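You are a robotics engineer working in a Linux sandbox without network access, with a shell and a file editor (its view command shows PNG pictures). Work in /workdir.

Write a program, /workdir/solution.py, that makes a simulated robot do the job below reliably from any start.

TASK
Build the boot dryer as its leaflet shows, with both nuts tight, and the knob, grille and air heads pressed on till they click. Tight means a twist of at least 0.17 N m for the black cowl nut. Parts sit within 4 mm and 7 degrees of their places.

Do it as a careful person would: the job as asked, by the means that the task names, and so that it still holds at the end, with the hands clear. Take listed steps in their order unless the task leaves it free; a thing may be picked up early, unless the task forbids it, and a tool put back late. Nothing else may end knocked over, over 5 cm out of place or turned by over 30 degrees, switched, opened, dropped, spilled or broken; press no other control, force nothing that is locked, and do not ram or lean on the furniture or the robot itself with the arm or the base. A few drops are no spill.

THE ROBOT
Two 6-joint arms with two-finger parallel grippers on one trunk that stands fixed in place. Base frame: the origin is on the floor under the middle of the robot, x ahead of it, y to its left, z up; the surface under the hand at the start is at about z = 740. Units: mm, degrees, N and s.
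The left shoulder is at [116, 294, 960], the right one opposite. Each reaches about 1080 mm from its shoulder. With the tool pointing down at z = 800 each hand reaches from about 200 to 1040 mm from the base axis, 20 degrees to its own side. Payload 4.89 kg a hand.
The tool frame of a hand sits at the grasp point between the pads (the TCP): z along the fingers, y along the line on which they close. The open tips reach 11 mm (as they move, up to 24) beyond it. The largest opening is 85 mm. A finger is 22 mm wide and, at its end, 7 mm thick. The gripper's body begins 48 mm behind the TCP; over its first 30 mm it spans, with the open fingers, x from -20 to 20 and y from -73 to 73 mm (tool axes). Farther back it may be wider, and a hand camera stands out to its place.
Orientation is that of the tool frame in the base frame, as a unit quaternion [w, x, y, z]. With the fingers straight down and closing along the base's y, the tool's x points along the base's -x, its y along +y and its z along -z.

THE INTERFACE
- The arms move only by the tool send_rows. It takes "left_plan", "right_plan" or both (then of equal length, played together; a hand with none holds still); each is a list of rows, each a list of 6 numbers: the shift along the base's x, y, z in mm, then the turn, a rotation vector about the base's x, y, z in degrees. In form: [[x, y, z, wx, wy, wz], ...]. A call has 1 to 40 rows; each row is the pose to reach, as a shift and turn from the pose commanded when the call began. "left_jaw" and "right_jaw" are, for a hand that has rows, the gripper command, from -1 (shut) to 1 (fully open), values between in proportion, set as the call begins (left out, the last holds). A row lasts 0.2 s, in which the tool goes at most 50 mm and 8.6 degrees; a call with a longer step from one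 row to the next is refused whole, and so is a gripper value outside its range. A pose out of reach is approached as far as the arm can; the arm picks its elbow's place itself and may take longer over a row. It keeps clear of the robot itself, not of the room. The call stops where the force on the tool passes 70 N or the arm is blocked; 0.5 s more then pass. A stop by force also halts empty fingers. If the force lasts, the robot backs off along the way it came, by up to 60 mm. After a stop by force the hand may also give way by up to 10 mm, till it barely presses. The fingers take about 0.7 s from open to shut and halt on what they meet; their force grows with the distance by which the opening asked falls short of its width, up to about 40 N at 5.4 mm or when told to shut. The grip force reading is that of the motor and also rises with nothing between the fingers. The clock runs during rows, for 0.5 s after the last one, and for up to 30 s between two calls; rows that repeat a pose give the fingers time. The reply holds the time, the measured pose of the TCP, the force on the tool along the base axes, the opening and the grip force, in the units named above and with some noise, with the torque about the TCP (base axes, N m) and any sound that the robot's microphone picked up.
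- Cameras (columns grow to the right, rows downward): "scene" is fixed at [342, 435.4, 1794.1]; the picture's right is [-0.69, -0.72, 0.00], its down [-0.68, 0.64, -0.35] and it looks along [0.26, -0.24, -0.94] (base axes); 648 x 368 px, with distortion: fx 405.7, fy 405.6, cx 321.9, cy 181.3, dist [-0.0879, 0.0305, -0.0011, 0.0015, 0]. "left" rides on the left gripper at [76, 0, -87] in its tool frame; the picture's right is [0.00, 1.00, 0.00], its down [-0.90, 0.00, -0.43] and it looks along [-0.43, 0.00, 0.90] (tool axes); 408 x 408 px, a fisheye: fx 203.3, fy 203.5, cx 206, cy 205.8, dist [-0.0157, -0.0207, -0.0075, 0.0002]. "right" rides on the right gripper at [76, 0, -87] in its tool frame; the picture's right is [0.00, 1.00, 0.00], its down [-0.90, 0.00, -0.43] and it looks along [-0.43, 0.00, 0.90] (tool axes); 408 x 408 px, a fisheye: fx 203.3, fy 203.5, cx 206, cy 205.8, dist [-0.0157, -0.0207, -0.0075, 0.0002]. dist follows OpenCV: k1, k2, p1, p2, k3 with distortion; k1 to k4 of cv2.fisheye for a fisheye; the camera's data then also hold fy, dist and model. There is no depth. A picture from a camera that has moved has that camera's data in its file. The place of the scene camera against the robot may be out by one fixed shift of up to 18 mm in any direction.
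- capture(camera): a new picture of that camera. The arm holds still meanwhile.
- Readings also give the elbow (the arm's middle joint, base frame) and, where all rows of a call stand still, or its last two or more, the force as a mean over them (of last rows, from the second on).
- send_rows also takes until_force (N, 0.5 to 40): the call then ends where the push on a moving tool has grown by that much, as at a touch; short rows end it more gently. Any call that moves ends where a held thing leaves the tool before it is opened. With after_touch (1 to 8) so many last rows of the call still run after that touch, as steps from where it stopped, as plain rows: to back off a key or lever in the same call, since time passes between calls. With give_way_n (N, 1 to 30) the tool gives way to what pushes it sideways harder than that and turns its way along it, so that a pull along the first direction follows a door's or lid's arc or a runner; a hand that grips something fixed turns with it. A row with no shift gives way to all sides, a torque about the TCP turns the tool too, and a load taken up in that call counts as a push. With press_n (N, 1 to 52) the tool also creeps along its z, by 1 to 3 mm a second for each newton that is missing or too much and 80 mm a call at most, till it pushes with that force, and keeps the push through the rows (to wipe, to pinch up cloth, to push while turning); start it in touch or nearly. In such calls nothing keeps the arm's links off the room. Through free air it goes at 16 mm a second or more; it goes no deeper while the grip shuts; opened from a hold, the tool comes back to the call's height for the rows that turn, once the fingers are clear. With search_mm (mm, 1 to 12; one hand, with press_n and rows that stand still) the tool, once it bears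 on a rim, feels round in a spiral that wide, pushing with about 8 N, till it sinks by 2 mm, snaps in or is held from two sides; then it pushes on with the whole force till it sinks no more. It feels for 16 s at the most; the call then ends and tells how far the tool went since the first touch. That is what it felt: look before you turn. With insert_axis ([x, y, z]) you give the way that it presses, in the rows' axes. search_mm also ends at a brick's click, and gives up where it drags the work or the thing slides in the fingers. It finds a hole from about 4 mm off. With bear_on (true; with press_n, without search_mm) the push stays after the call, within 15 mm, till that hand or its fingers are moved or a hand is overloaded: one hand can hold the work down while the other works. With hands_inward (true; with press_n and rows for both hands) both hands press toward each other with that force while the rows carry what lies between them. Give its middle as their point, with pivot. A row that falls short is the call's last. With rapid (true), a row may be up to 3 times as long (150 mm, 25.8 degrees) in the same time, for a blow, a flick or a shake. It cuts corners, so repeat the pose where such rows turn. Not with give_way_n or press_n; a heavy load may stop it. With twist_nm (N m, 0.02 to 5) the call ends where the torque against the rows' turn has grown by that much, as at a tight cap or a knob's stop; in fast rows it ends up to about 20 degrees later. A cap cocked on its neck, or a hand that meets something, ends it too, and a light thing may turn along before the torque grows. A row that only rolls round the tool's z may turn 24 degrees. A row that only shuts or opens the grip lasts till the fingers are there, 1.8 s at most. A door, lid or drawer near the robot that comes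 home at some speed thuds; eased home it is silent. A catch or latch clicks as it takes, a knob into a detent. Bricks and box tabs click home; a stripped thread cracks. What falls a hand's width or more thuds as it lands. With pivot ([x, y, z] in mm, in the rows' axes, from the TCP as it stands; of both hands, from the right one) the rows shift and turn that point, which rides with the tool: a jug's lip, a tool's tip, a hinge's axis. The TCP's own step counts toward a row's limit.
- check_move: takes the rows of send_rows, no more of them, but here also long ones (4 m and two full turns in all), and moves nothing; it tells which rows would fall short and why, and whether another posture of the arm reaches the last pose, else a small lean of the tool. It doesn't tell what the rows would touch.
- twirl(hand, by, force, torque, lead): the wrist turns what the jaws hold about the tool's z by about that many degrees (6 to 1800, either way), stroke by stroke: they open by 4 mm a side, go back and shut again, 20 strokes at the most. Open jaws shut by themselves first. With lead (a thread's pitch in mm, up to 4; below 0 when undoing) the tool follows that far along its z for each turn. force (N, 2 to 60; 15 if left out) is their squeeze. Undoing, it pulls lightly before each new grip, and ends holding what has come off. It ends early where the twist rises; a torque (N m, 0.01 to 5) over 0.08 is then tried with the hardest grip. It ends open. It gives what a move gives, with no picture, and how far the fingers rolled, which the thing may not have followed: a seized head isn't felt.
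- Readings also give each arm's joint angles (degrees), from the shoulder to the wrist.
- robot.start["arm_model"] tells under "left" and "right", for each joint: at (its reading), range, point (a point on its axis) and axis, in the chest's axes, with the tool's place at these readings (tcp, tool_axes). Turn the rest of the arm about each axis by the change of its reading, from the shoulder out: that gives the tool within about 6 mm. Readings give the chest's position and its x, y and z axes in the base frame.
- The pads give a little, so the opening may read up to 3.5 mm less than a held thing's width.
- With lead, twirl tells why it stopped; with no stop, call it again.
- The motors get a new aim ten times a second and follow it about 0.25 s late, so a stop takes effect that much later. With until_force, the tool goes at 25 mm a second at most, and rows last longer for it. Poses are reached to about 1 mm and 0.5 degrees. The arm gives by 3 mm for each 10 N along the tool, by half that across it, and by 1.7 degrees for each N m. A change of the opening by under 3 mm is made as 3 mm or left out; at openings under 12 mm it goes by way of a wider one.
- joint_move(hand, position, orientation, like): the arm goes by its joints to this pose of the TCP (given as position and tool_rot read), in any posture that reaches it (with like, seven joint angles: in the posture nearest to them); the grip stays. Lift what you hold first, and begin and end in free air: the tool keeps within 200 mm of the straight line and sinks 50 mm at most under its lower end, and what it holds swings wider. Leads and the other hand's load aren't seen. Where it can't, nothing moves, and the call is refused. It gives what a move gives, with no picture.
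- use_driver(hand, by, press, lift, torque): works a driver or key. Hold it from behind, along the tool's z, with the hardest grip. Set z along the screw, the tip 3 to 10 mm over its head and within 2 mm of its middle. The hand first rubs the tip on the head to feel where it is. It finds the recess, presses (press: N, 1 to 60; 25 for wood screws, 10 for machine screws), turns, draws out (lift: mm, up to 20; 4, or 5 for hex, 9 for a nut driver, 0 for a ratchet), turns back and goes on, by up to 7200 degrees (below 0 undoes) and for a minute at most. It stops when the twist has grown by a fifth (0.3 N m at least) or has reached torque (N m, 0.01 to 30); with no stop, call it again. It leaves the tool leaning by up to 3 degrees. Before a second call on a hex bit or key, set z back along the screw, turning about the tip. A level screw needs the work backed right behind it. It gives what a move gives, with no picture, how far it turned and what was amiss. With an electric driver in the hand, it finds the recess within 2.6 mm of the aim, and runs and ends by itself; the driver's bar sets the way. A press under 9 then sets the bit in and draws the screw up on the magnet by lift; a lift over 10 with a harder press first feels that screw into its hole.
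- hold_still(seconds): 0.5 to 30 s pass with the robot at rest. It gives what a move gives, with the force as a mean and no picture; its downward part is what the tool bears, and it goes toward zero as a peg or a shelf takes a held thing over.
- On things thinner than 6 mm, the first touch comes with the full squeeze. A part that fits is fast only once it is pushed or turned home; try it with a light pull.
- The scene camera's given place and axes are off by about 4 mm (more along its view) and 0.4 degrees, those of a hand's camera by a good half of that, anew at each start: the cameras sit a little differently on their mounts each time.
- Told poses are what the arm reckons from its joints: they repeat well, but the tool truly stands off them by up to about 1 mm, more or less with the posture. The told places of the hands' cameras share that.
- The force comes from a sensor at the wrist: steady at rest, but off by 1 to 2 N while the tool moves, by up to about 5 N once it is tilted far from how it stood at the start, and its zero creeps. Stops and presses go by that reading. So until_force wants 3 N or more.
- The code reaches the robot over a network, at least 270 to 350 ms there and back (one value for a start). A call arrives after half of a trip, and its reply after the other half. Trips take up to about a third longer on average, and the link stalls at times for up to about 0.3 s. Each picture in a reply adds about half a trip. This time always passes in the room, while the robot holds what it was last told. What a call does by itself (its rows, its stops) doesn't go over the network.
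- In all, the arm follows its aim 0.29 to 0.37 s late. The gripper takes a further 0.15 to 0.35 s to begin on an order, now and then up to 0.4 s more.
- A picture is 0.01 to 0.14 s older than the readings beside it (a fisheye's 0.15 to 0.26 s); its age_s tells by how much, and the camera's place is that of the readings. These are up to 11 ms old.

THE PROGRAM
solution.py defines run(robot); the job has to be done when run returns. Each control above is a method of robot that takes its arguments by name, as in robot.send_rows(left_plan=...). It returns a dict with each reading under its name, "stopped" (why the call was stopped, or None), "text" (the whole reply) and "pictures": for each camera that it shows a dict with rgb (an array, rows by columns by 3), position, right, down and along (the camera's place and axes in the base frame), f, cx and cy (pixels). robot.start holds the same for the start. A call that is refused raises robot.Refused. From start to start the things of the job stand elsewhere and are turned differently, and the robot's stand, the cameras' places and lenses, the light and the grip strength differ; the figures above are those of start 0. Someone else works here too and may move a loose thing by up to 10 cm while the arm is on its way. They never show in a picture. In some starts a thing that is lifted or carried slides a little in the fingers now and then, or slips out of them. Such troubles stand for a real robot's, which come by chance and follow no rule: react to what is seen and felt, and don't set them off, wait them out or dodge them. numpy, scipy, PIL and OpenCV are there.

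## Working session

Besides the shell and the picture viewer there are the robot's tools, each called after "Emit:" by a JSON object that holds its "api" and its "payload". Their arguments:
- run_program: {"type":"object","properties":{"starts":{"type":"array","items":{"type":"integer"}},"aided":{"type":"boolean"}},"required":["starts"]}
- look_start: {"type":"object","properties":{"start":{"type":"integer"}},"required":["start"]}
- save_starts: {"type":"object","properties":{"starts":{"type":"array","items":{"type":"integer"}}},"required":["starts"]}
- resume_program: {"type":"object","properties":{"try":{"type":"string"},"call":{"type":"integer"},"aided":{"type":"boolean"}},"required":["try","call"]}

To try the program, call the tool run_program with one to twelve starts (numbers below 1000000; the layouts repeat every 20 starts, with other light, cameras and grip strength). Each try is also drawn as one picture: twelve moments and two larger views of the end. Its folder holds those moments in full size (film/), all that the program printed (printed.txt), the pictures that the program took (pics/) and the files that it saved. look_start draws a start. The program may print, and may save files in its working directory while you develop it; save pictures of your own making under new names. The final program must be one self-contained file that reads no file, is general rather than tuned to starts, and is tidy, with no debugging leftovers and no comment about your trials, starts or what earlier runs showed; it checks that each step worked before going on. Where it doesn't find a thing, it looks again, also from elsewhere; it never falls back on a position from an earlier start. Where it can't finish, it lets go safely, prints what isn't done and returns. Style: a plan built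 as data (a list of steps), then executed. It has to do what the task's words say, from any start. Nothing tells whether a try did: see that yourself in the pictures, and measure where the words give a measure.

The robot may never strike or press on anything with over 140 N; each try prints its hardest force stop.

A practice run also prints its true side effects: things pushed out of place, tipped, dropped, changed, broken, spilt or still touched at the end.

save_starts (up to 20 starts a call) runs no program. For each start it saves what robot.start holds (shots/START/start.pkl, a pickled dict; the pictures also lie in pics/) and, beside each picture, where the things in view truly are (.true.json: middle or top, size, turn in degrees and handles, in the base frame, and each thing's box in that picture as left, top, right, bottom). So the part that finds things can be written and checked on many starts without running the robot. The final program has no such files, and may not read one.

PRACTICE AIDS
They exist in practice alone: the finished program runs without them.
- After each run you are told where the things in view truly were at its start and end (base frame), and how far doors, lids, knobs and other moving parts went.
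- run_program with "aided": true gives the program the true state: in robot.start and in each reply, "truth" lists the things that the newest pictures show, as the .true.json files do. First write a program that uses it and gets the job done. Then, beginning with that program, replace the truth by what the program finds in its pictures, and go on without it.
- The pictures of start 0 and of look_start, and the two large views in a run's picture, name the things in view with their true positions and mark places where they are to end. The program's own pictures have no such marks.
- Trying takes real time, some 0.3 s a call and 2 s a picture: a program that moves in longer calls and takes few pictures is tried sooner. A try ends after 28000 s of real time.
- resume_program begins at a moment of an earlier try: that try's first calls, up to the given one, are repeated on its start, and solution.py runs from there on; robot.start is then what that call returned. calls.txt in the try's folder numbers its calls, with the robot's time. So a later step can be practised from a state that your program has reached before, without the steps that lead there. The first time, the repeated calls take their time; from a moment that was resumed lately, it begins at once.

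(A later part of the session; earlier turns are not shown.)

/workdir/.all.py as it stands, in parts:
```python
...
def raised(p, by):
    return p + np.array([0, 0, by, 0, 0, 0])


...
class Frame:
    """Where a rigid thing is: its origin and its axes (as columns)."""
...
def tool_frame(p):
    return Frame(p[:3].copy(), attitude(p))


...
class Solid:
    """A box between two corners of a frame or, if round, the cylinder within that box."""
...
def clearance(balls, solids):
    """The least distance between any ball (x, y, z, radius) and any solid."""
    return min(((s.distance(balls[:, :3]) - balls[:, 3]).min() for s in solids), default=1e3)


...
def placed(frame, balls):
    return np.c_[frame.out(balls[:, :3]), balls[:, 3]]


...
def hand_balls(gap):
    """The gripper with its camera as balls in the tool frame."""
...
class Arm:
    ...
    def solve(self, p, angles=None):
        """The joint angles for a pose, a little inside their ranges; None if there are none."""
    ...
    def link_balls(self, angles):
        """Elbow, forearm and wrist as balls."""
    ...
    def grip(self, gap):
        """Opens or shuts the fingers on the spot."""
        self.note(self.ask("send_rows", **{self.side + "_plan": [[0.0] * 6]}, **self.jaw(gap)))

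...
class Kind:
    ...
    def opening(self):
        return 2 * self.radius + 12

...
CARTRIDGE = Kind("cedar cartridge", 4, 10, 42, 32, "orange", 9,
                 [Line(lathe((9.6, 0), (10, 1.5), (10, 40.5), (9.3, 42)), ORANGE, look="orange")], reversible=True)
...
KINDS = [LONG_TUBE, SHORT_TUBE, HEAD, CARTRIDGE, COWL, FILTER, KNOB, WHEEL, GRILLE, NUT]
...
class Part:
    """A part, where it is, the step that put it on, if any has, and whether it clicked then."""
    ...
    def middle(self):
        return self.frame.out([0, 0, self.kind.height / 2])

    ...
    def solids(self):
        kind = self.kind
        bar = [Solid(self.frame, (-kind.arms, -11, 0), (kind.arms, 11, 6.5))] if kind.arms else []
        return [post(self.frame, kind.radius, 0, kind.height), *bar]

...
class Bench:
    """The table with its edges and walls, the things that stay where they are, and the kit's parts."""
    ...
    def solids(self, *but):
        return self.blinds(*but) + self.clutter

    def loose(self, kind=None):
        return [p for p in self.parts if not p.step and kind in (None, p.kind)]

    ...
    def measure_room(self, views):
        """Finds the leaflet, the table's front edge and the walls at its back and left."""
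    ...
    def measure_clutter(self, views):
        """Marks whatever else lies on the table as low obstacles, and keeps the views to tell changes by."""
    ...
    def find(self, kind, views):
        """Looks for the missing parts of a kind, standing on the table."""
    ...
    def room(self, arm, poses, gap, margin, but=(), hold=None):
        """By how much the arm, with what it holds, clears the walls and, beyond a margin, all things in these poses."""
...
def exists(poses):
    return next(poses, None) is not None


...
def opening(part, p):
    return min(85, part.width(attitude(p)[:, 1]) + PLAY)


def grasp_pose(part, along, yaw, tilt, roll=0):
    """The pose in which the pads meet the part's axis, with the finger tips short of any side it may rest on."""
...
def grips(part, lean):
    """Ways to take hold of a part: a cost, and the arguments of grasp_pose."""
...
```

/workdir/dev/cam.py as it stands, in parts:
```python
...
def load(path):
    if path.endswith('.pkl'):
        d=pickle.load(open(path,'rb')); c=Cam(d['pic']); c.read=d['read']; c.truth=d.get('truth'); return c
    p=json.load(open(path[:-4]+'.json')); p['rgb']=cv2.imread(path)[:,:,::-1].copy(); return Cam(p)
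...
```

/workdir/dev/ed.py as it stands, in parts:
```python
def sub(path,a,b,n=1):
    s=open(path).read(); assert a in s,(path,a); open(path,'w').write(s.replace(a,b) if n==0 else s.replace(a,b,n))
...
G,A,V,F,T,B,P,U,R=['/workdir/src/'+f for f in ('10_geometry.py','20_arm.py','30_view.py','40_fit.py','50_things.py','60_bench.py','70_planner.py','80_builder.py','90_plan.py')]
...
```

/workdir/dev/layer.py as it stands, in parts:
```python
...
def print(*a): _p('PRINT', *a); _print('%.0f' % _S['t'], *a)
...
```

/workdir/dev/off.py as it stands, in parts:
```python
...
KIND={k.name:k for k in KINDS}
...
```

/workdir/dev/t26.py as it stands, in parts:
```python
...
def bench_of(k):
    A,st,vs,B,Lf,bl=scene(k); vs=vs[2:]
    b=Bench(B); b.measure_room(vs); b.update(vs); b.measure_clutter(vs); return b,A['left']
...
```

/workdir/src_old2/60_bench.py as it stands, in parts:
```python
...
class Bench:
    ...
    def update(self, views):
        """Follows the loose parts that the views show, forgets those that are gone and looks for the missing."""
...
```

```bash
cd /workdir; cat src/80_builder.py
```

```text
# ------------------------------------------------------------------ doing the job

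PARKED = pose((380, -600, 1080))
HOVER = 50.0
TIGHT = 0.17
LOOKOUTS = [pose((520, y, 1060)) for y in (200, 350, 0)]
OVER_BASE = [(0, -60, 210, -90, 0), (10, 0, 200, 0, 0), (0, 60, 210, 90, 0)]
OVER_TABLE = [(-70, 220, 270, 0, 0), (80, 220, 270, 0, -20), (80, 0, 270, 0, -20), (80, -180, 270, 0, -20),
              (-70, -200, 270, 0, 0), (-70, 0, 270, 0, 0)]


class Builder:
    """Carries out steps with the left arm, while the right one keeps out of the way."""

    def __init__(self, robot):
        self.arm, self.other = Arm(robot, "left"), Arm(robot, "right")
        self.overviews = [View(robot.start["pictures"][a.side], a) for a in (self.arm, self.other)]
        self.bench, self.stations, self.lost = None, [], 0

    # -- looking

    def tour(self, poses):
        """Pictures from those of these poses, all high over the table, that the arm can reach."""
        arm = self.arm
        return [arm.look() for p in poses if arm.solve(p) is not None and arm.reaches(p) and arm.move(p, settle=2)]

    def survey(self, attempt):
        """Finds the base, the room and the parts; each further attempt looks from other places."""
        self.other.move(PARKED)
        if attempt:
            self.overviews = self.tour(raised(p, 15 * attempt) for p in LOOKOUTS)
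        base = find_base(self.overviews, (600, 150), 400)
        if base is None:
            raise Trouble("the base is not in sight")
        self.stations = [pose(base.origin + (x, y, z + 15 * attempt), yaw, tilt) for x, y, z, yaw, tilt in OVER_TABLE + OVER_BASE]
        views = self.tour(self.stations)
        self.bench = bench = Bench(base)
        bench.measure_base(views, self.arm)
        bench.measure_room(views)
        for kind in KINDS:
            bench.find(kind, views)
        self.search()
        bench.measure_clutter(views)

    def look_from(self, poses, gap=85):
        """A picture from the first of these poses that has room and can be reached."""
        arm = self.arm
        arm.go(self.travel((p for p in poses if self.bench.room(arm, [p], gap, 12) > 0), gap), settle=2)
        return arm.look()

    def search(self):
        """Looks over the table from one place after another, till no part is missing."""
        bench = self.bench
        for station in sorted(self.stations, key=lambda p: math.dist(p[:2], self.arm.pose[:2])):
            if not bench.lacking():
                break
            with suppress(Trouble):
                view = self.look_from(raised(station, z) for z in (0, 50, 100))
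                bench.follow(view)
                for kind in dict.fromkeys(bench.lacking()):
                    for suspect in bench.suspects(kind, view)[:2]:
                        if bench.missing(kind):
                            self.examine(suspect, view)
        self.lost = len(bench.lacking())

    def examine(self, suspect, view):
        """Looks closely at what may be a missing part, from three sides."""
        bench, views = self.bench, [view]
        top = np.r_[suspect.middle[:2], suspect.hindmost(UP) + max(suspect.kind.height, 2 * suspect.kind.radius)]
        inward = unit((bench.base.origin - top) * (1, 1, 0))
        bench.parts.append(suspect)
        for side in (-110, 0, 110):
            with suppress(Trouble):
                views.append(self.look_from(pose(top + z * UP + back * inward, side + turn, tilt)
                                            for z, back in ((45, 0), (60, 60), (110, 0), (130, 90), (200, 0))
                                            for tilt in (-25, 0) for turn in (0, 30, -30)))
        bench.parts.remove(suspect)
        if len(views) > 1:
            bench.identify(suspect, views[1:] if len(views) > 2 else views)

    def refresh(self, view):
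        """Follows the loose parts in a view; tells whether the hand could stay where it is."""
        self.bench.follow(view)
        if len(self.bench.lacking()) <= self.lost:
            return True
        self.search()
        return False

    def measure_load(self, view):
        """Finds how the part lies between the fingers, where it may have slid or turned."""
        arm, kind = self.arm, self.arm.load.kind
        lines, known = kind.lines_in_hand or kind.lines, arm.carried().frame
        pads = Frame(view.tool.out([0, 0, tip_reach(arm.gap) - 8]), view.tool.axes)
        slides = [(-drop * UP @ pads.axes, (0, 0, 0)) for drop in range(0, min(kind.height, 25), 4)]
        slides += [((0, 0, 0), (0, turn, 0)) for turn in (-12, -6, 6, 12)]
        slides += [((0, 0, 0), (0, 0, turn)) for turn in (-10, -5, 5, 10) if kind.arms]
        best = 0.45
        for n, (shift, turn) in enumerate(slides):
            frame = pads @ Frame(np.array(shift, float), rot(turn)) @ pads.inverse() @ known
            frame = fit([view], lines, frame, (1, 0.3, 2, 0.3, 2, 3 * bool(kind.arms)), (5, 3, 2, 1.5), pivot=pads)
            score = match([view], lines, frame)[0] - 0.08 * bool(n)
            if score > best:
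                best, arm.load.frame = score, view.tool.inverse() @ frame

    def locate(self, step, view):
        """The place of a step's part, as this very view shows it."""
        bench = self.bench
        held = self.arm.carried().solids() if self.arm.load else []
        before = bench.seat(step)
        if not bench.follow_base([view], held + [s for p in bench.parts for s in p.solids()]):
            raise Trouble("the base is not seen where it was")
        seat = bench.seat(step)
        if math.dist(seat.origin, before.origin) > 12:
            raise Trouble("the base has been moved")
        for tube in bench.fitted_near(step, 20):
            if tube.kind in (SHORT_TUBE, LONG_TUBE) and step.kind is HEAD:
                rise = step.height - tube.step.height
                frame = fit([view], tube.kind.lines, seat @ standing(0, 0, -rise), (0.2, 0.2, 0, 1, 1, 0),
                            blinds=held + bench.blinds(*bench.fitted_near(step, 20)))
                return frame @ standing(0, 0, rise)
        return seat

    # -- moving and handling

    def travel(self, goals, gap=None, above=0.0):
        """Goes over the first of the goals that there is a way to, at least so far above it; returns that goal."""
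        arm, bench = self.arm, self.bench
        tops = [-p.hindmost(-UP) for p in bench.loose()] + [TABLE + kind.height for kind in bench.lacking()]
        lowest = 0 if arm.load else 50 + max(tops, default=TABLE)
        for goal in islice(goals, 6):
            for way in islice(routes(bench, arm, goal, max(gap or 0, arm.gap), max(lowest, goal[2] + above)), 2):
                if arm.reaches(*way, goal):
                    if gap and way[0][2] > arm.pose[2] + 5:
                        arm.go(way.pop(0))
                    arm.go(*way, gap=gap, settle=2)
                    return goal
        raise Trouble("there is no free way")

    def pick(self, part, lean):
        """Takes a part up, unless things are found changed on the way to it."""
        arm, bench, kind = self.arm, self.bench, part.kind
        grasp = self.travel(grasps(bench, arm, part, lean), min(85, 2 * kind.radius + PLAY), 110)
        gap = opening(part, grasp)
        for last in (False, True):
            before = Part(kind, part.frame)
            if not self.refresh(arm.look()) or part not in bench.parts:
                return
            tool = part.frame @ before.frame.inverse() @ tool_frame(grasp)
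            grasp = pose_of(tool.origin, tool.axes, grasp[3])
            if math.dist(before.middle, part.middle) > 8 or bench.room(arm, [grasp], gap, 0, (part,)) < 0:
                return
            if not last:
                arm.go(at_height(grasp, arm.pose[2] - 10), raised(grasp, 60), gap=gap, settle=2)
        bench.parts.remove(part)
        arm.lower(raised(grasp, 52), grasp, force=5, step=5)
        if arm.pose[2] > grasp[2] + 3:
            raise Trouble(f"the hand met something on its way down to the {kind.name}")
        arm.grip(0)
        if abs(arm.gap - part.width(attitude(grasp)[:, 1])) > 3.5:
            raise Trouble(f"the fingers did not close on the {kind.name}")
        arm.load, arm.grasped = clamped(part, tool_frame(arm.pose), arm.gap), arm.gap
        bench.held = [arm.load]

    def hover(self, goals, above):
        """Carries the part to above the first goal that can be reached, and looks at it there."""
        arm = self.arm
        goal = self.travel(goals, above=above)
        if arm.pose[2] > goal[2] + above + 5:
            arm.go(raised(goal, above), settle=2)
        view = arm.look()
        self.measure_load(view)
        return view

    def release(self, part):
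        """Opens the hand, and notes where the part now is."""
        arm = self.arm
        arm.grip(arm.gap + PLAY)
        arm.load, self.bench.held = None, []
        self.bench.parts.append(part)

    def put_down(self):
        """Leaves the held part on a free place of the table."""
        arm = self.arm
        self.hover(parkings(self.bench, arm), 30)
        part = arm.carried()
        place, slope = standing(*part.middle[:2]), 90 * round(part.frame.tilt / 90)
        goal = laying(arm.load, arm.pose, place, slope)
        arm.go(raised(goal, 12))
        arm.lower(raised(goal, -5), force=4, step=2)
        self.release(resting(arm.carried(), place, slope))
        arm.go(raised(arm.pose, 70))

    def choose(self, step):
        """The part to take next and the lean allowed: the step's own, or else one that is in its way."""
        arm, bench = self.arm, self.bench
        parts = bench.loose(step.kind)
        if not parts:
            raise Trouble(f"no {step.kind.name} is in sight")
        slants = {p: slant(p, g) for p in parts for g in islice(grasps(bench, arm, p, step.lean), 1)}
        if slants:
            return min(slants, key=slants.get), step.lean
        neighbours = sorted(bench.loose(), key=lambda p: math.dist(p.middle, parts[0].middle))[1:4]
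        for part in parts + neighbours:
            for lean in (HANDY, 90 + HANDY, 180):
                if exists(grasps(bench, arm, part, lean)):
                    return part, lean
        raise Trouble(f"the {step.kind.name} is out of reach")

    def fetch(self, step):
        """Gets the step's part into the hand, held so that it can be put on."""
        arm = self.arm
        for _ in range(14):
            if not arm.load:
                self.pick(*self.choose(step))
            elif (arm.load.kind is step.kind and 180 - arm.load.frame.tilt < step.lean + 5
                  and exists(seatings(self.bench, arm, step))):
                return
            else:
                self.put_down()
        raise Trouble(f"the {step.kind.name} could not be taken")

    # -- assembling

    def insert(self, step):
        """Puts the held part on its place and lets go of it there."""
        arm, bench = self.arm, self.bench
        seat = self.locate(step, self.hover(seatings(bench, arm, step), step.depth + HOVER))
        goal = seating(arm.load, arm.pose, seat)
        on = goal[2] + step.short + max(3, 0.4 * (step.depth - step.short))
        arm.heard = ""
        arm.go(raised(goal, step.depth + 12))
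        arm.go(raised(goal, step.depth + 5), step=3)
        arm.lower(raised(goal, step.depth + 3), raised(goal, step.short - 4), force=6, step=2.5)
        if arm.pose[2] > on:
            arm.lower(raised(goal, step.short - 5), force=12, step=1.5)
        if arm.pose[2] > on:
            arm.move(arm.pose, press_n=8, search_mm=4, insert_axis=[0, 0, -1])
            arm.check_load()
        if arm.pose[2] > on:
            raise Trouble(f"the {step.kind.name} did not go on")
        if step.fasten == "click":
            arm.lower(raised(goal, -8), force=28, step=1.5)
        self.release(Part(step.kind, bench.seat(step), step, "snap" in arm.heard))

    def sighting(self, step, view):
        """How well a view bears out the step's part on its place, and how far above it the part stands."""
        bench, lines = self.bench, step.kind.lines_on_base or step.kind.lines
        seat, blinds = self.locate(step, view), bench.blinds(*bench.fitted_near(step, 20))
        frames = [fit([view], lines, seat @ standing(0, 0, z), (0.1, 0.1, 3, 0, 0, 0), blinds=blinds)
                  for z in {0, step.short}]
        return max((match([view], lines, f, blinds)[0], seat.into(f.origin)[2]) for f in frames)

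    def inspect(self, step):
        """Looks whether the part sits on its place, if need be from another side too."""
        arm, bench, kind = self.arm, self.bench, step.kind
        top = bench.seat(step).out([0, 0, kind.height + 65])
        for again in (False, True):
            if again or math.dist(arm.pose[:2], top[:2]) > 30:
                view = self.look_from((pose(top, arm.pose[3] + turn) for turn in (60, -60, 120, -120)), kind.opening)
            else:
                arm.go(at_height(arm.pose, top[2]), gap=kind.opening, settle=2)
                view = arm.look()
            score, height = self.sighting(step, view)
            if score > 0.4 and height < 4.5 + step.short * bool(step.fasten):
                self.refresh(view)
                return
        if not bench.fitted(step).clicked:
            bench.parts.remove(bench.fitted(step))
            raise Trouble(f"the {kind.name} is not seen on its place")

    def tighten(self, step):
        """Spins the nut down its stud till it withstands more than the twist asked for."""
        arm, bench = self.arm, self.bench
        goal = self.travel(grasps(bench, arm, bench.fitted(step), 0, bench.fitted_near(step, 70)), above=40)
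        arm.go(raised(goal, 30), gap=NUT.opening)
        arm.lower(raised(goal, 24), raised(goal, step.short), force=5, step=3)
        for _ in range(6):
            arm.note(arm.ask("twirl", hand=arm.side, by=1800, lead=1.0, torque=0.25))
            if arm.stopped:
                arm.grip(0)
                yaw, held = arm.pose[3], abs(arm.gap - 2 * NUT.radius) < 3.5
                arm.move(*(arm.pose - (0, 0, 0, turn, 0, 0) for turn in range(1, 16)), twist_nm=TIGHT + 0.03)
                tight = held and "torque grew" in str(arm.stopped) and yaw - arm.pose[3] < 10
                arm.grip(NUT.opening)
                if tight:
                    return
                if not held:
                    break
        raise Trouble("the cowl nut did not get tight")

    def press(self, step):
        """Presses on the top of a part with the shut fingers till it clicks, or is felt to be home."""
        arm = self.arm
        top = pose(self.bench.seat(step).out([0, 0, step.kind.height + tip_reach(0)]), arm.pose[3])
        arm.go(raised(top, 20), gap=0)
        arm.heard = ""
        for force in (36, 40):
            arm.lower(raised(top, step.short + 4), raised(top, -15), force=force, step=1.5)
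            arm.go(raised(top, 12))
            if "snap" in arm.heard:
                return
        arm.lower(raised(top, -6), force=4, step=1)
        if abs(arm.pose[2] - top[2]) > 2:
            raise Trouble(f"the {step.kind.name} did not click")

    def install(self, step):
        """Takes a step from wherever it stands to its checked end."""
        if not self.bench.fitted(step):
            self.fetch(step)
            self.insert(step)
        self.inspect(step)
        if step.fasten == "screw":
            self.tighten(step)
        if step.fasten == "click" and not self.bench.fitted(step).clicked:
            self.press(step)

    def recover(self, step, regrasp):
        """Gets the hand into free air after a trouble, and finds out how things stand."""
        arm, bench = self.arm, self.bench
        if arm.load and not arm.holds:
            if arm.load.kind is step.kind and math.dist(arm.carried().frame.origin[:2], bench.seat(step).origin[:2]) < 6:
                bench.parts.append(Part(step.kind, bench.seat(step), step))
            arm.load, bench.held = None, []
        self.back_off()
        if arm.load and regrasp:
            self.put_down()
            bench.parts.pop()
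        if not arm.load:
            self.search()

    def back_off(self):
        """Opens fingers that hold no load, and lifts the hand."""
        arm = self.arm
        if not arm.load and 5 < arm.gap < 70:
            arm.grip(arm.gap + PLAY)
        arm.move(at_height(arm.pose, max(arm.pose[2], min(arm.pose[2] + 60, TABLE + 320))))

    def attempt(self, step, attempt):
        if attempt:
            self.recover(step, attempt % 2 == 0)
        self.install(step)

    def finish(self):
        """Sets down whatever the hand still holds, and takes the hand clear of the work."""
        arm = self.arm
        with suppress(Trouble):
            if arm.holds:
                self.put_down()
        with suppress(Trouble):
            if arm.holds:
                arm.lower(at_height(arm.pose, TABLE), force=4, step=4)
        arm.load = None
        with suppress(Trouble):
            self.back_off()
            if self.bench and self.bench.walls:
                arm.go(self.travel([arm.home]))
```

```bash
cd /workdir; cat dev/layer.py dev/ed.py dev/off.py dev/lab.py dev/t26.py dev/t48.py dev/hB.py; ls dev runs
```

```text
# ================= DEV LAYER
import pickle, time as _time, traceback
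_S = {'n': 0, 'truth': [], 't': 0, 'calls': 0}
np.set_printoptions(suppress=True, precision=1, linewidth=200)
_print = print
def _p(*a):
    with open('log.txt', 'a') as f: _print('%6.0f #%d' % (_S['t'], _S['calls']), *a, file=f)
def print(*a): _p('PRINT', *a); _print('%.0f' % _S['t'], *a)
class _Robot:
    def __init__(s, r): s.r = r; s.start = r.start; s.Refused = r.Refused
    def __getattr__(s, name):
        f = getattr(s.r, name)
        def g(**k):
            _S['calls'] += 1
            rep = f(**k); _S['t'] = rep.get('time', _S['t'])
            if rep.get('truth'): _S['truth'] = rep['truth']
            if name == 'capture': _S['rep'] = rep
            o = {a: b for a, b in k.items() if 'plan' not in a and 'jaw' not in a and a != 'camera'}
            if name not in ('capture', 'check_move') and (o or rep.get('stopped') or rep.get('heard')):
                sd = 'right' if 'right_plan' in k else 'left'
                _p('   ', name.replace('send_rows', ''), ' '.join('%s=%s' % (a[:7], b) for a, b in o.items()), 'z', rep[sd + '_position'][2], 'F', rep[sd + '_wrist_force'], 'Mz', rep[sd + '_moment'][2], 'gap', rep[sd + '_finger_gap'], '|', str(rep.get('stopped'))[:90].split(';')[0].replace('the force on the tool changed by as much as was asked','touch'), '|', rep.get('heard'),
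                   {a: b for a, b in rep.items() if not a.startswith(('left', 'right', 'chest', 'stopped')) and a not in ('time', 'text', 'pictures', 'stopped', 'heard', 'truth') and 'so far' not in a} or '')
            if name == 'check_move' and 'would fall short' in rep['text']: _p('    check_move:', rep['text'][:200].replace('\n', ' '))
            return rep
        return g
_look = Arm.look
def _look2(a):
    v = _look(a); rep = _S['rep']; v.n = _S['n']; _S['n'] += 1
    b = _S['builder'].bench; b = b if b and b.walls else None
    pickle.dump({'side': a.side, 'pic': rep['pictures'][a.side], 'read': {k: x for k, x in a.reply.items() if k not in ('pictures', 'truth')}, 'truth': rep.get('truth'), 'mount': a.mount, 'call': _S['calls'],
                 'load': a.load and (a.load.kind.name, a.load.frame.origin, a.load.frame.axes),
                 'base': b and (b.base.origin, b.base.axes), 'parts': b and [(p.kind.name, p.frame.origin, p.frame.axes, p.step and PLAN.index(p.step)) for p in b.parts]}, open('v%03d.pkl' % v.n, 'wb'))
    return v
Arm.look = _look2
def _true(part):
    T = [t for t in _S['truth'] if t['name'].endswith(part.kind.name)]
    if not T: return ''
    t = min(T, key=lambda t: math.dist(t['centre'], part.middle))
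    return 'true %s t%s' % (np.array(t['centre']) - part.middle, t.get('tilt'))
def _wrap(cls, name, before=None, after=None):
    if not hasattr(cls, name): return
    f = getattr(cls, name)
    def g(s, *a, **k):
        x = before(s, *a, **k) if before else None
        r = f(s, *a, **k)
        if after: after(s, x, r, *a, **k)
        return r
    setattr(cls, name, g)
_match = match
def match(*a, **k):
    _S['m'] = _match(*a, **k); return _S['m']
_m = lambda: 'm %.2f/%.2f' % _S['m']
_wrap(Builder, '__init__', lambda s, r: _S.update(builder=s))
_wrap(Builder, 'survey', None, lambda s, x, r, *a: _p('survey', s.bench.base.origin, round(s.bench.base.yaw, 1), 'mount', s.arm.mount.round(2), 'missing', [k.name for k in KINDS if s.bench.missing(k)]))
_wrap(Builder, 'install', lambda s, st: _p('STEP', PLAN.index(st), st.kind.name))
_wrap(Builder, 'search', lambda s, *a: s.bench.lacking() and (_p('  search', [k.name for k in s.bench.lacking()]) or 1), lambda s, x, r, *a: x and _p('  searched', [k.name for k in s.bench.lacking()]))
_wrap(Builder, 'put_down', lambda s: _p('  put down', s.arm.load.kind.name), lambda s, x, r: _p('  laid', s.bench.parts[-1].middle, 'slope %.0f' % s.bench.parts[-1].frame.tilt, 'hand', s.arm.pose))
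_wrap(Builder, 'pick', None, lambda s, x, r, part, lean: _p('  pick', bool(s.arm.load), part.kind.name, part.middle, 'tilt %.0f' % part.frame.tilt, 'hand', s.arm.pose, 'gap', s.arm.gap, _true(part)))
def _ml(s, x, r, view):
    arm = s.arm; part = arm.carried(); pads = [0, 0, tip_reach(arm.gap) - 8]
    _p('  load v%d' % view.n, 'slid', arm.load.frame.out(x.into(pads)) - pads, 'turn', rotvec(arm.load.frame.axes @ x.axes.T), 'm %.2f' % match([view], part.kind.lines_in_hand or part.kind.lines, part.frame)[0], _true(part))
_wrap(Builder, 'measure_load', lambda s, view: s.arm.load.frame, _ml)
_wrap(Builder, 'locate', lambda s, step, view: s.bench.seat(step), lambda s, x, r, step, view: _p('  locate v%d' % view.n, r.origin - x.origin, 'tilt %.1f' % r.tilt, _m()))
_wrap(Builder, 'sighting', None, lambda s, x, r, step, view: _p('  inspect v%d %s score %.2f h %.1f' % (view.n, step.kind.name, *r), _true(s.bench.fitted(step))))
def _u0(b, *a): return {p: p.frame for p in b.parts}
def _u1(b, x, r, *a):
    v = a[-1][-1] if isinstance(a[-1], list) else a[-1]
    for p in x:
        if p not in b.parts: _p('  GONE', 'v%d' % v.n, p.kind.name, x[p].origin, _true(p))
        elif math.dist(p.frame.origin, x[p].origin) > 5: _p('  JUMP', 'v%d' % v.n, p.kind.name, x[p].origin, p.frame.origin, _true(p))
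    for p in b.parts:
        if p not in x: _p('  FOUND', 'v%d' % v.n, p.kind.name, p.middle, 'axis', (100 * p.axis).round(), 'tilt %.0f' % p.frame.tilt, 'm %.2f' % match(a[-1], p.kind.lines, p.frame, b.blinds(p))[0], _true(p))
_wrap(Bench, 'follow', _u0, _u1)
_wrap(Bench, 'identify', _u0, _u1)
_wrap(Builder, 'examine', lambda s, p, v: _p('  suspect v%d' % v.n, p.kind.name, p.middle, 'axis', (100 * p.axis).round(), 'm %.2f' % match([v], p.kind.lines, p.frame, s.bench.blinds())[0], _true(p)))
_run = run
def run(robot):
    try: _run(_Robot(robot))
    except Exception: print(traceback.format_exc())
    _p('END cpu %.0f' % _time.process_time())
_wrap(Arm, 'lower', lambda s, *w, **k: s.pose - w[-1], lambda s, x, r, *w, **k: _p('    lower err', x[:2], '->', (s.pose - w[-1])[:3]))
def sub(path,a,b,n=1):
    s=open(path).read(); assert a in s,(path,a); open(path,'w').write(s.replace(a,b) if n==0 else s.replace(a,b,n))
def swap(path,start,end,new):
    s=open(path).read(); i=s.index(start); j=s.index(end,i+1) if end else len(s); open(path,'w').write(s[:i]+new+s[j:])
G,A,V,F,T,B,P,U,R=['/workdir/src/'+f for f in ('10_geometry.py','20_arm.py','30_view.py','40_fit.py','50_things.py','60_bench.py','70_planner.py','80_builder.py','90_plan.py')]
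L='/workdir/dev/layer.py'
"""offline loading of saved views"""
import glob,pickle,sys,os,time
src=''.join(open(f).read() for f in sorted(glob.glob('/workdir/src/*.py')))
exec(compile(src,'/workdir/.all.py','exec')); open('/workdir/.all.py','w').write(src)
class Fake:
    def __init__(s,start): s.start=start
def arms(k):
    r=Fake(pickle.load(open(f'/workdir/shots/{k%20}/start.pkl','rb'))); return {s:Arm(r,s) for s in('left','right')},r
def loadv(path,A):
    d=pickle.load(open(path,'rb')); a=A[d.get('side','left')]; a.note(d['read']); v=View(d['pic'],a); v.truth=d.get('truth'); v.raw=d['pic']['rgb']; v.name=os.path.basename(path); return v
def survey(k):
    A,r=arms(k); st=[View(r.start['pictures'][s],A[s]) for s in A]
    for v,s in zip(st,A): v.raw=r.start['pictures'][s]['rgb']; v.truth=None
    return A,st,[loadv(f'/workdir/data/{k}/s{i}.pkl',A) for i in range(11)]
def truths(vs):
    T={}
    for v in vs:
        for t in v.truth or []: T[(t['name'],tuple(t['centre']))]=t
    return list(T.values())
def tile(ims,n,path):
    h=max(i.shape[0] for i in ims); w=max(i.shape[1] for i in ims)
    out=np.zeros((h*((len(ims)+n-1)//n),w*n,3),np.uint8)
    for k,i in enumerate(ims): out[k//n*h:k//n*h+i.shape[0],k%n*w:k%n*w+i.shape[1]]=i
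    cv2.imwrite(path,out)
def show(rgb,gain=220): return np.clip(rgb*gain,0,255).astype(np.uint8)[:,:,::-1].copy()
def calibrated(k):
    A,st,vs=survey(k); o,y,ml,mr=pickle.load(open('/workdir/dev/bases.pkl','rb'))[k]
    A['left'].mount=ml; A['right'].mount=mr
    return A,st,vs,Frame(o,spin(y))
def plane(views,frame,us,vs,name='smooth',blinds=()):
    P=frame.out(np.stack(np.meshgrid(us,vs,[0.],indexing='ij'),-1)[:,:,0]); T=0;W=1e-6
    for v in views:
        px=v.project(P); w=v.shows(P,px,blinds)*(300/np.linalg.norm(P-v.eye,axis=-1))**4; s=v.sample(name,px)
        if s.ndim==3: w=w[...,None]
        T=T+w*s; W=W+w
    return T/W
def scene(k):
    A,st,vs,B=calibrated(k); o,y=pickle.load(open('/workdir/dev/leaf.pkl','rb'))[k]; Lf=Frame(o,spin(y))
    bl=[Solid(B,(-81,-146,0),(81,146,55)),Solid(B,(24,-132,0),(66,132,83)),Solid(Lf@SHEET,(0,-212,-3),(320,212,1))]
    return A,st,vs,B,Lf,bl
KIND={k.name:k for k in KINDS}
def runview(run,n):
    """a view of a run with the bench as it was known then"""
    k=int(run.split('start')[1]); A,r=arms(k); d=pickle.load(open(f'/workdir/runs/{run}/v{n:03d}.pkl','rb')); a=A[d['side']]
    a.note(d['read']); a.mount=d['mount']; v=View(d['pic'],a); v.raw=d['pic']['rgb']; v.truth=d['truth']; v.n=n
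    b=None
    if d['base']:
        b=Bench(Frame(*d['base'])); b.parts=[Part(KIND[n],Frame(o,x),None if s is None or s is False else PLAN[s]) for n,o,x,s in d['parts']]
    if d['load']: a.load=Part(KIND[d['load'][0]],Frame(*d['load'][1:]))
    v.bench=b; return v
def overlay(v,lines,frame,blinds=(),half=50,z=4,at=None):
    c=v.project(frame.origin[None] if at is None else np.array([at]))[0].round().astype(int); c=np.clip(c,half,408-half)
    im=cv2.resize(show(v.rgb)[c[1]-half:c[1]+half,c[0]-half:c[0]+half],None,fx=z,fy=z,interpolation=cv2.INTER_CUBIC)
    for l in lines:
        for p in l.trace(v,frame,blinds)[1]: cv2.circle(im,tuple(((p-c+half+0.5)*z).astype(int).tolist()),1,(0,255,0),-1)
    return im
exec(open('/workdir/dev/off.py').read())
np.set_printoptions(suppress=True,precision=2,linewidth=200)
def labelled(runs=('016_start102','016_start109','016_start111','016_start118')):
    """groups of views of one laid part: (run, kind, frame, [view numbers])"""
    out={}
    for run in runs:
        for l in open(f'/workdir/runs/{run}/labels.txt'):
            n,name,o,x=eval(l); out.setdefault((run,name,tuple(o)),(run,KIND[name],Frame(np.array(o),np.array(x)),[]))[3].append(n)
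    return list(out.values())
def true_of(views,part):
    T=[t for v in views for t in (v.truth or []) if t['name'].endswith(part.kind.name)]
    return min(T,key=lambda t:math.dist(t['centre'],part.middle)) if T else None
_rooms={}
def roomed(run,v):
    """the bench of a view, with the room measured from the run's survey"""
    if run not in _rooms:
        path=f'/workdir/runs/{run}/room.pkl'
        if not os.path.exists(path):
            vs=[]; n=0
            while (w:=runview(run,n)).bench is None: w.arm.mount=v.arm.mount; vs.append(w); n+=1
            b=w.bench; parts=b.parts; b.parts=[]; b.measure_room(vs); b.parts=parts; b.measure_clutter(vs)
            pickle.dump((b.xs,b.ys,b.front,[[(s.frame.origin,s.frame.axes,s.low,s.high) for s in L] for L in (b.walls,b.leaflet,b.clutter)]),open(path,'wb'))
        _rooms[run]=pickle.load(open(path,'rb'))
    b=v.bench; b.xs,b.ys,b.front,S=_rooms[run]
    b.walls,b.leaflet,b.clutter=[[Solid(Frame(o,x),lo,hi) for o,x,lo,hi in L] for L in S]
    return b
from off import *
def play(b,arm,step,out):
    """offline fetch + seat"""
    name=step.kind.name.split()[-1]
    for _ in range(10):
        if not arm.load:
            parts=b.loose(step.kind); sl={p:g for p in parts for g in islice(grasps(b,arm,p,step.lean),1)}
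            if sl: part=min(sl,key=lambda p:slant(p,sl[p])); g=sl[part]
            else:
                for part in parts+sorted(b.loose(),key=lambda p:math.dist(p.middle,parts[0].middle))[1:4]:
                    g=next((g for l in (45,135,180) for g in grasps(b,arm,part,l)),None)
                    if g is not None: break
                else: out.append('NOGRASP '+name); b.parts.remove(parts[0]); return False
            if not sl or slant(part,g)>1: out.append(f'{part.kind.name.split()[-1]}{"" if sl else "*"} s{slant(part,g):.0f} t{np.linalg.norm(g[4:]):.0f}')
            arm.gap=arm.grasped=part.width(attitude(g)[:,1]); arm.load=clamped(part,tool_frame(g),arm.gap); b.parts.remove(part); arm.pose=g
        elif arm.load.kind is step.kind and 180-arm.load.frame.tilt<step.lean+5 and (s:=next(seatings(b,arm,step),None)) is not None:
            if next(routes(b,arm,s,arm.gap,s[2]+step.depth+HOVER),None) is None: out.append('NOROUTE '+name)
            arm.pose=raised(s,60); arm.load=None; return True
        else:
            p=next(parkings(b,arm),None)
            if p is None: out.append('NOPLACE '+name); arm.load=None; return False
            if next(routes(b,arm,p,arm.gap,p[2]+30),None) is None: out.append('NOROUTE2 '+name)
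            arm.pose=p; b.parts.append(arm.carried()); out.append(f'->{b.parts[-1].frame.tilt:.0f}'); arm.load=None; arm.pose=raised(p,70)
    out.append('LOOP'); arm.load=None; return False
def bench_of(k):
    A,st,vs,B,Lf,bl=scene(k); vs=vs[2:]
    b=Bench(B); b.measure_room(vs); b.update(vs); b.measure_clutter(vs); return b,A['left']
if __name__=='__main__':
  for k in map(int,sys.argv[1:]):
    b,arm=bench_of(k); out=[]; t=time.time()
    for step in PLAN:
        play(b,arm,step,out); b.parts.append(Part(step.kind,b.seat(step),step))
    print(k,round(time.time()-t),'s','; '.join(out),flush=True)
exec(open('/workdir/dev/lab.py').read())
class B: pass
R={}
for run in sys.argv[1:]:
    ds=[pickle.load(open(f,'rb')) for f in sorted(glob.glob(f'/workdir/runs/{run}/v*.pkl'))]
    for n in range(10,len(ds)):
        if ds[n]['load'] and not ds[n-1]['load']:
            v=runview(run,n); s=B(); s.arm=v.arm; p0=v.arm.carried(); Builder.measure_load(s,v); p=v.arm.carried(); t=true_of([v],p)
            if t and math.dist(t['centre'],p.middle)<30:
                e=np.array(t['centre'])-p.middle; e0=np.array(t['centre'])-p0.middle; R.setdefault(p.kind.name,[]).append(e[2])
                if abs(e[2])>2.8 or np.hypot(*e[:2])>2.8 or abs(e0[2])>3 or abs(t['tilt']-p.frame.tilt)>3: print(run[-3:],n,p.kind.name,'err',e,'before',e0,'tilt',t['tilt'],'%.1f'%p.frame.tilt,'m %.2f'%match([v],p.kind.lines_in_hand or p.kind.lines,p.frame)[0])
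print({k:(len(x),round(np.mean(x),1),round(np.std(x),1)) for k,x in R.items()})
def _turn(B, part):
    for lean in (45, 135, 180):
        if exists(grasps(B.bench, B.arm, part, lean)): break
    B.pick(part, lean); B.put_down(); return B.bench.parts[-1]
def _shots(B, part, flip):
    true = part.frame @ flip; m = part.middle
    for yaw, h in ((0, 110), (100, 110), (-100, 110), (0, 230)):
        try:
            v = B.look_from((pose(m + (0, 0, h + z), yaw + d) for z in (0, 40, 80) for d in (0, 25, -25)), 85)
            with open('labels.txt', 'a') as f: _print(repr((v.n, part.kind.name, true.origin.round(1).tolist(), true.axes.round(4).tolist())), file=f)
        except Trouble as t: _p('no view', t)
    _p('SHOT', part.kind.name, 'slope %.0f' % true.tilt, _true(part))
def _run(robot):
    B = Builder(robot); B.survey()
    Bench.update = lambda s, v: True
    Builder.measure_load = lambda s, v: None
    for kind in (NUT, KNOB, WHEEL, GRILLE, FILTER, HEAD, LONG_TUBE, CARTRIDGE):
        try:
            part = B.bench.loose(kind)[0]; flip = Frame(np.array([0, 0, kind.height]), rot([180, 0, 0]))
            B.pick(part, 45); B.put_down(); part = B.bench.parts[-1]
            part.frame = part.frame @ flip
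            for _ in range(4):
                part = _turn(B, part)
                if part.frame.tilt < 135: _shots(B, part, flip)
                if part.frame.tilt < 45 or (kind.height > 20 and part.frame.tilt < 135): break
        except Trouble as t:
            print('trouble', kind.name, t)
            if B.arm.load and B.arm.holds: B.arm.lower(at_height(B.arm.pose, 750), force=4, step=5)
            B.arm.load = None; B.bench.held = []; B.arm.grip(B.arm.gap + 15); B.arm.move(raised(B.arm.pose, 80))
dev:
a.txt
b.txt
ba.py
bases.pkl
cam.py
dbg.py
e1.py
e10.py
e11.py
e12.py
e13.py
e2.py
e3.py
e4.py
e5.py
e6.py
e7.py
e8.py
e9.py
ed.py
hB.py
inhand.py
kin.py
lab.py
layer.py
leaf.pkl
mv.py
off.py
r0.pkl
r1.pkl
t1.py
t10.py
t11.py
t12.py
t13.py
t14.py
t15.py
t16.py
t17.py
t18.py
t19.py
t2.py
t20.py
t21.py
t22.py
t23.py
t24.py
t25.py
t26.py
t27.py
t28.py
t29.py
t3.py
t30.py
t31.py
t32.py
t33.py
t34.py
t35.py
t36.py
t37.py
t38.py
t39.py
t4.py
t40.py
t41.py
t42.py
t43.py
t44.py
t45.py
t46.py
t47.py
t48.py
t5.py
t6.py
t7.py
t8.py
t9.py
v0.pkl

runs:
002_start4
003_start0
004_start0
005_start0
006_start0
007_start0
008_start0
009_start0
009_start1
009_start2
009_start3
009_start4
009_start5
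010_start10
010_start11
010_start12
010_start13
010_start6
010_start7
010_start8
010_start9
011_start14
011_start15
011_start16
011_start17
011_start18
011_start19
012_start0
012_start1
012_start2
012_start3
013_start0
013_start1
013_start2
013_start3
014_start1
014_start10
014_start4
014_start5
014_start6
014_start7
014_start8
014_start9
015_start100
015_start101
015_start103
015_start111
015_start112
015_start113
015_start114
015_start115
015_start116
015_start117
015_start118
015_start119
016_start102
016_start109
016_start111
016_start118
017_start100
017_start101
017_start117
017_start119
```

```bash
cd /workdir/dev; export OMP_NUM_THREADS=1; python - <<'E'
from ed import *
sub('/workdir/dev/t26.py',"b=Bench(B); b.measure_room(vs); b.update(vs); b.measure_clutter(vs); return b,A['left']","""b=Bench(B); path=f'/workdir/data/{k}/bench.pkl'
    if not os.path.exists(path):
        b.measure_room(vs)
        for kind in KINDS: b.find(kind,vs)
        b.measure_clutter(vs)
        pickle.dump((b.xs,b.ys,b.front,[[(s.frame.origin,s.frame.axes,s.low,s.high) for s in L] for L in (b.walls,b.leaflet,b.clutter)],[(p.kind.name,p.frame.origin,p.frame.axes) for p in b.parts]),open(path,'wb'))
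    b.xs,b.ys,b.front,S,P=pickle.load(open(path,'rb'))
    b.walls,b.leaflet,b.clutter=[[Solid(Frame(o,x),lo,hi) for o,x,lo,hi in L] for L in S]
    b.parts=[Part(KIND[n],Frame(o,x)) for n,o,x in P]
    return b,A['left']""")
E
(python t26.py 0 1 2 3 4 5 6 7 8 9 > a.txt 2>&1 &) ; timeout 560 python t26.py 10 11 12 13 14 15 16 17 18 19 > b.txt 2>&1; sleep 10; cat a.txt b.txt
```

```text
0 15 s filter* s22 t22; ->0; cartridge s7 t7; cartridge s30 t30; cartridge s30 t30; tube s22 t22
1 76 s nut s22 t22; cartridge s7 t7; cartridge s7 t7; tube* s22 t22; ->0; tube* s0 t0; ->0; head* s37 t37; ->0; head* s7 t7; ->0; head* s0 t0; ->0; LOOP
2 8 s cartridge s7 t7; tube s30 t30; head s7 t7; head s7 t7
3 7 s cowl s15 t15; nut s7 t7; cartridge s7 t7; tube s22 t22
4 14 s nut s15 t15; filter* s37 t37; ->0; cartridge s7 t7; tube s30 t30; tube s7 t7; head s30 t30
5 8 s nut s15 t15; cartridge s7 t7; tube s15 t15; head s15 t15
10 18 s knob* s30 t30; ->0; cowl s7 t7; nut s15 t15; tube s30 t30; head* s18 t18
11 8 s tube s7 t7; head s22 t22
12 11 s knob s15 t15; nut s22 t22; cartridge s30 t30
13 10 s knob s15 t15; nut* s37 t37; ->0; cartridge s7 t7; tube s7 t7
14 10 s knob s7 t7; wheel s7 t7; nut* s30 t30; ->0; cartridge s15 t15; tube s7 t7
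15 7 s nut s15 t15; tube s15 t15; head s7 t7
16 12 s knob s7 t7; nut s7 t7; cartridge s30 t30; tube s7 t7; head s22 t22
17 13 s nut s22 t22; cartridge s7 t7; cartridge s15 t15; tube s22 t22; head s15 t15; head s30 t30
18 6 s knob s7 t7; nut s22 t22; tube s7 t7
19 10 s knob* s22 t22; ->0; tube s22 t22; tube s7 t7; head s7 t7; head s15 t15
```

```bash
cd /workdir/dev; export OMP_NUM_THREADS=1; cat a.txt | tail -4; cat > t49.py <<'E'
from t26 import *
np.set_printoptions(suppress=True,precision=1,linewidth=200)
b,arm=bench_of(1)
print('base',b.base.origin,b.base.yaw,'walls',[(w.low,w.high) for w in b.walls],'leaf',b.leaflet[0].frame.origin,b.leaflet[0].frame.yaw)
for p in b.parts: print(p.kind.name,p.middle)
part=min(b.loose(CARTRIDGE),key=lambda p:math.dist(p.middle[:2],(880,426)))
res=[]
for cost,*grip in grips(part,135):
    p=grasp_pose(part,*grip)
    if abs(p[3])>=270: continue
    ang=arm.solve(p)
    if ang is None: continue
    hand=placed(tool_frame(p),hand_balls(round(opening(part,p)))); link=arm.link_balls(ang)+(0,0,0,6)
    res.append((b.room(arm,[p,raised(p,90)],opening(part,p),0.5,(part,))-2,grip[1:],clearance(hand,b.walls),clearance(link,b.walls),clearance(hand,b.leaflet),clearance(link,b.leaflet),clearance(hand,[s for q in b.parts if q is not part for s in q.solids()]+b.clutter)))
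res.sort(key=lambda r:-r[0])
for r in res[:15]: print(np.round(r[0],1),r[1],np.round(r[2:],1))
print(len(res))
res.sort(key=lambda r:-min(r[2:6]))
for r in res[:15]: print(np.round(r[0],1),r[1],np.round(r[2:],1))
E
python t49.py; ls ../shots/1/pics
```

```text
3 7 s cowl s15 t15; nut s7 t7; cartridge s7 t7; tube s22 t22
4 14 s nut s15 t15; filter* s37 t37; ->0; cartridge s7 t7; tube s30 t30; tube s7 t7; head s30 t30
5 8 s nut s15 t15; cartridge s7 t7; tube s15 t15; head s15 t15
6 12 s knob s7 t7; nut s22 t22; cartridge s22 t22; tube s15 t15; head s7 t7; head s22 t22
base [673.4 149.5 739.9] -0.06085203412621259 walls [((np.float64(1099.3661857101324), -2000, 0), (3000, 2000, 3000)), ((-1000, np.float64(593.5272572568181), 0), (3000, 3000, 3000)), ((np.float64(773.3661857101323), -2000, 0), (3000, np.float64(-390.4727427431819), 1030.0))] leaf [812.1 171.4 740. ] 3.209288006625233
long air tube [722.3 468.  810. ]
long air tube [685.8 -82.  810. ]
short air tube [723.3 353.6 785. ]
short air tube [ 639.7 -155.   785. ]
air head [506.2 412.  762. ]
air head [ 440.3 -114.8  762. ]
air head [ 486.2 -189.6  762. ]
air head [586.4 522.7 762. ]
cedar cartridge [565.8 410.5 761. ]
cedar cartridge [880.1 425.6 761. ]
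cedar cartridge [ 775.4 -120.7  761. ]
cedar cartridge [834.7 -91.  761. ]
fan cowl [523.6  83.7 757. ]
dust filter [538.6 294.9 748. ]
heat knob [456.7 106.9 749. ]
fan wheel [453.9  28.  747. ]
fan grille [544.  -91.8 749. ]
cowl nut [469.8 475.3 747. ]
cowl nut [ 578.7 -195.4  747. ]
-5.9 [np.float64(-75.0), np.float64(7.5), -20] [94.5 13.5 -3.4 74.  61. ]
-5.9 [np.float64(105.0), np.float64(-7.5), 20] [128.5  13.4  -3.4  74.   61. ]
-6.8 [np.float64(-90.0), np.float64(7.5), -20] [81.9 -4.8  4.4 82.1 61.2]
-6.8 [np.float64(90.0), np.float64(-7.5), 20] [118.8  -4.8   4.4  82.1  61.2]
-7.1 [np.float64(-90.0), np.float64(15.0), -20] [98.  21.4 -4.6 80.  64.2]
-7.1 [np.float64(90.0), np.float64(-15.0), 20] [133.1  21.3  -4.6  80.   64.2]
-7.1 [np.float64(-60.0), np.float64(0.0), -20] [97.7  5.6 -4.6 74.1 48.8]
-10.4 [np.float64(-90.0), np.float64(7.5), -10] [82.6 -3.8 -7.9 54.6 72.5]
-10.4 [np.float64(90.0), np.float64(-7.5), 10] [119.6  -3.9  -7.9  54.6  72.5]
-12.1 [np.float64(-105.0), np.float64(15.0), -20] [89.4  0.3 -9.6 89.1 52.3]
-12.1 [np.float64(75.0), np.float64(-15.0), 20] [121.8   0.3  -9.6  89.1  52.3]
-12.4 [np.float64(-75.0), np.float64(15.0), -20] [110.1  39.   -9.9  66.3  59.1]
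-12.6 [np.float64(-45.0), np.float64(-7.5), -20] [109.2   2.2 -10.1  79.4  27.8]
-13.3 [np.float64(105.0), np.float64(-15.0), 20] [143.1  38.9 -10.8  66.3  59.1]
-14.1 [np.float64(-75.0), np.float64(0.0), -20] [ 80.  -12.1   5.8  81.4  63.4]
737
-5.9 [np.float64(-75.0), np.float64(7.5), -20] [94.5 13.5 -3.4 74.  61. ]
-5.9 [np.float64(105.0), np.float64(-7.5), 20] [128.5  13.4  -3.4  74.   61. ]
-7.1 [np.float64(-90.0), np.float64(15.0), -20] [98.  21.4 -4.6 80.  64.2]
-7.1 [np.float64(90.0), np.float64(-15.0), 20] [133.1  21.3  -4.6  80.   64.2]
-7.1 [np.float64(-60.0), np.float64(0.0), -20] [97.7  5.6 -4.6 74.1 48.8]
-6.8 [np.float64(-90.0), np.float64(7.5), -20] [81.9 -4.8  4.4 82.1 61.2]
-6.8 [np.float64(90.0), np.float64(-7.5), 20] [118.8  -4.8   4.4  82.1  61.2]
-10.4 [np.float64(-90.0), np.float64(7.5), -10] [82.6 -3.8 -7.9 54.6 72.5]
-10.4 [np.float64(90.0), np.float64(-7.5), 10] [119.6  -3.9  -7.9  54.6  72.5]
-12.1 [np.float64(-105.0), np.float64(15.0), -20] [89.4  0.3 -9.6 89.1 52.3]
-12.1 [np.float64(75.0), np.float64(-15.0), 20] [121.8   0.3  -9.6  89.1  52.3]
-12.4 [np.float64(-75.0), np.float64(15.0), -20] [110.1  39.   -9.9  66.3  59.1]
-12.6 [np.float64(-45.0), np.float64(-7.5), -20] [109.2   2.2 -10.1  79.4  27.8]
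-13.3 [np.float64(105.0), np.float64(-15.0), 20] [143.1  38.9 -10.8  66.3  59.1]
-14.1 [np.float64(-75.0), np.float64(0.0), -20] [ 80.  -12.1   5.8  81.4  63.4]
000_left.json
000_left.png
000_left.true.json
000_right.json
000_right.png
000_right.true.json
000_scene.json
000_scene.png
000_scene.true.json
```

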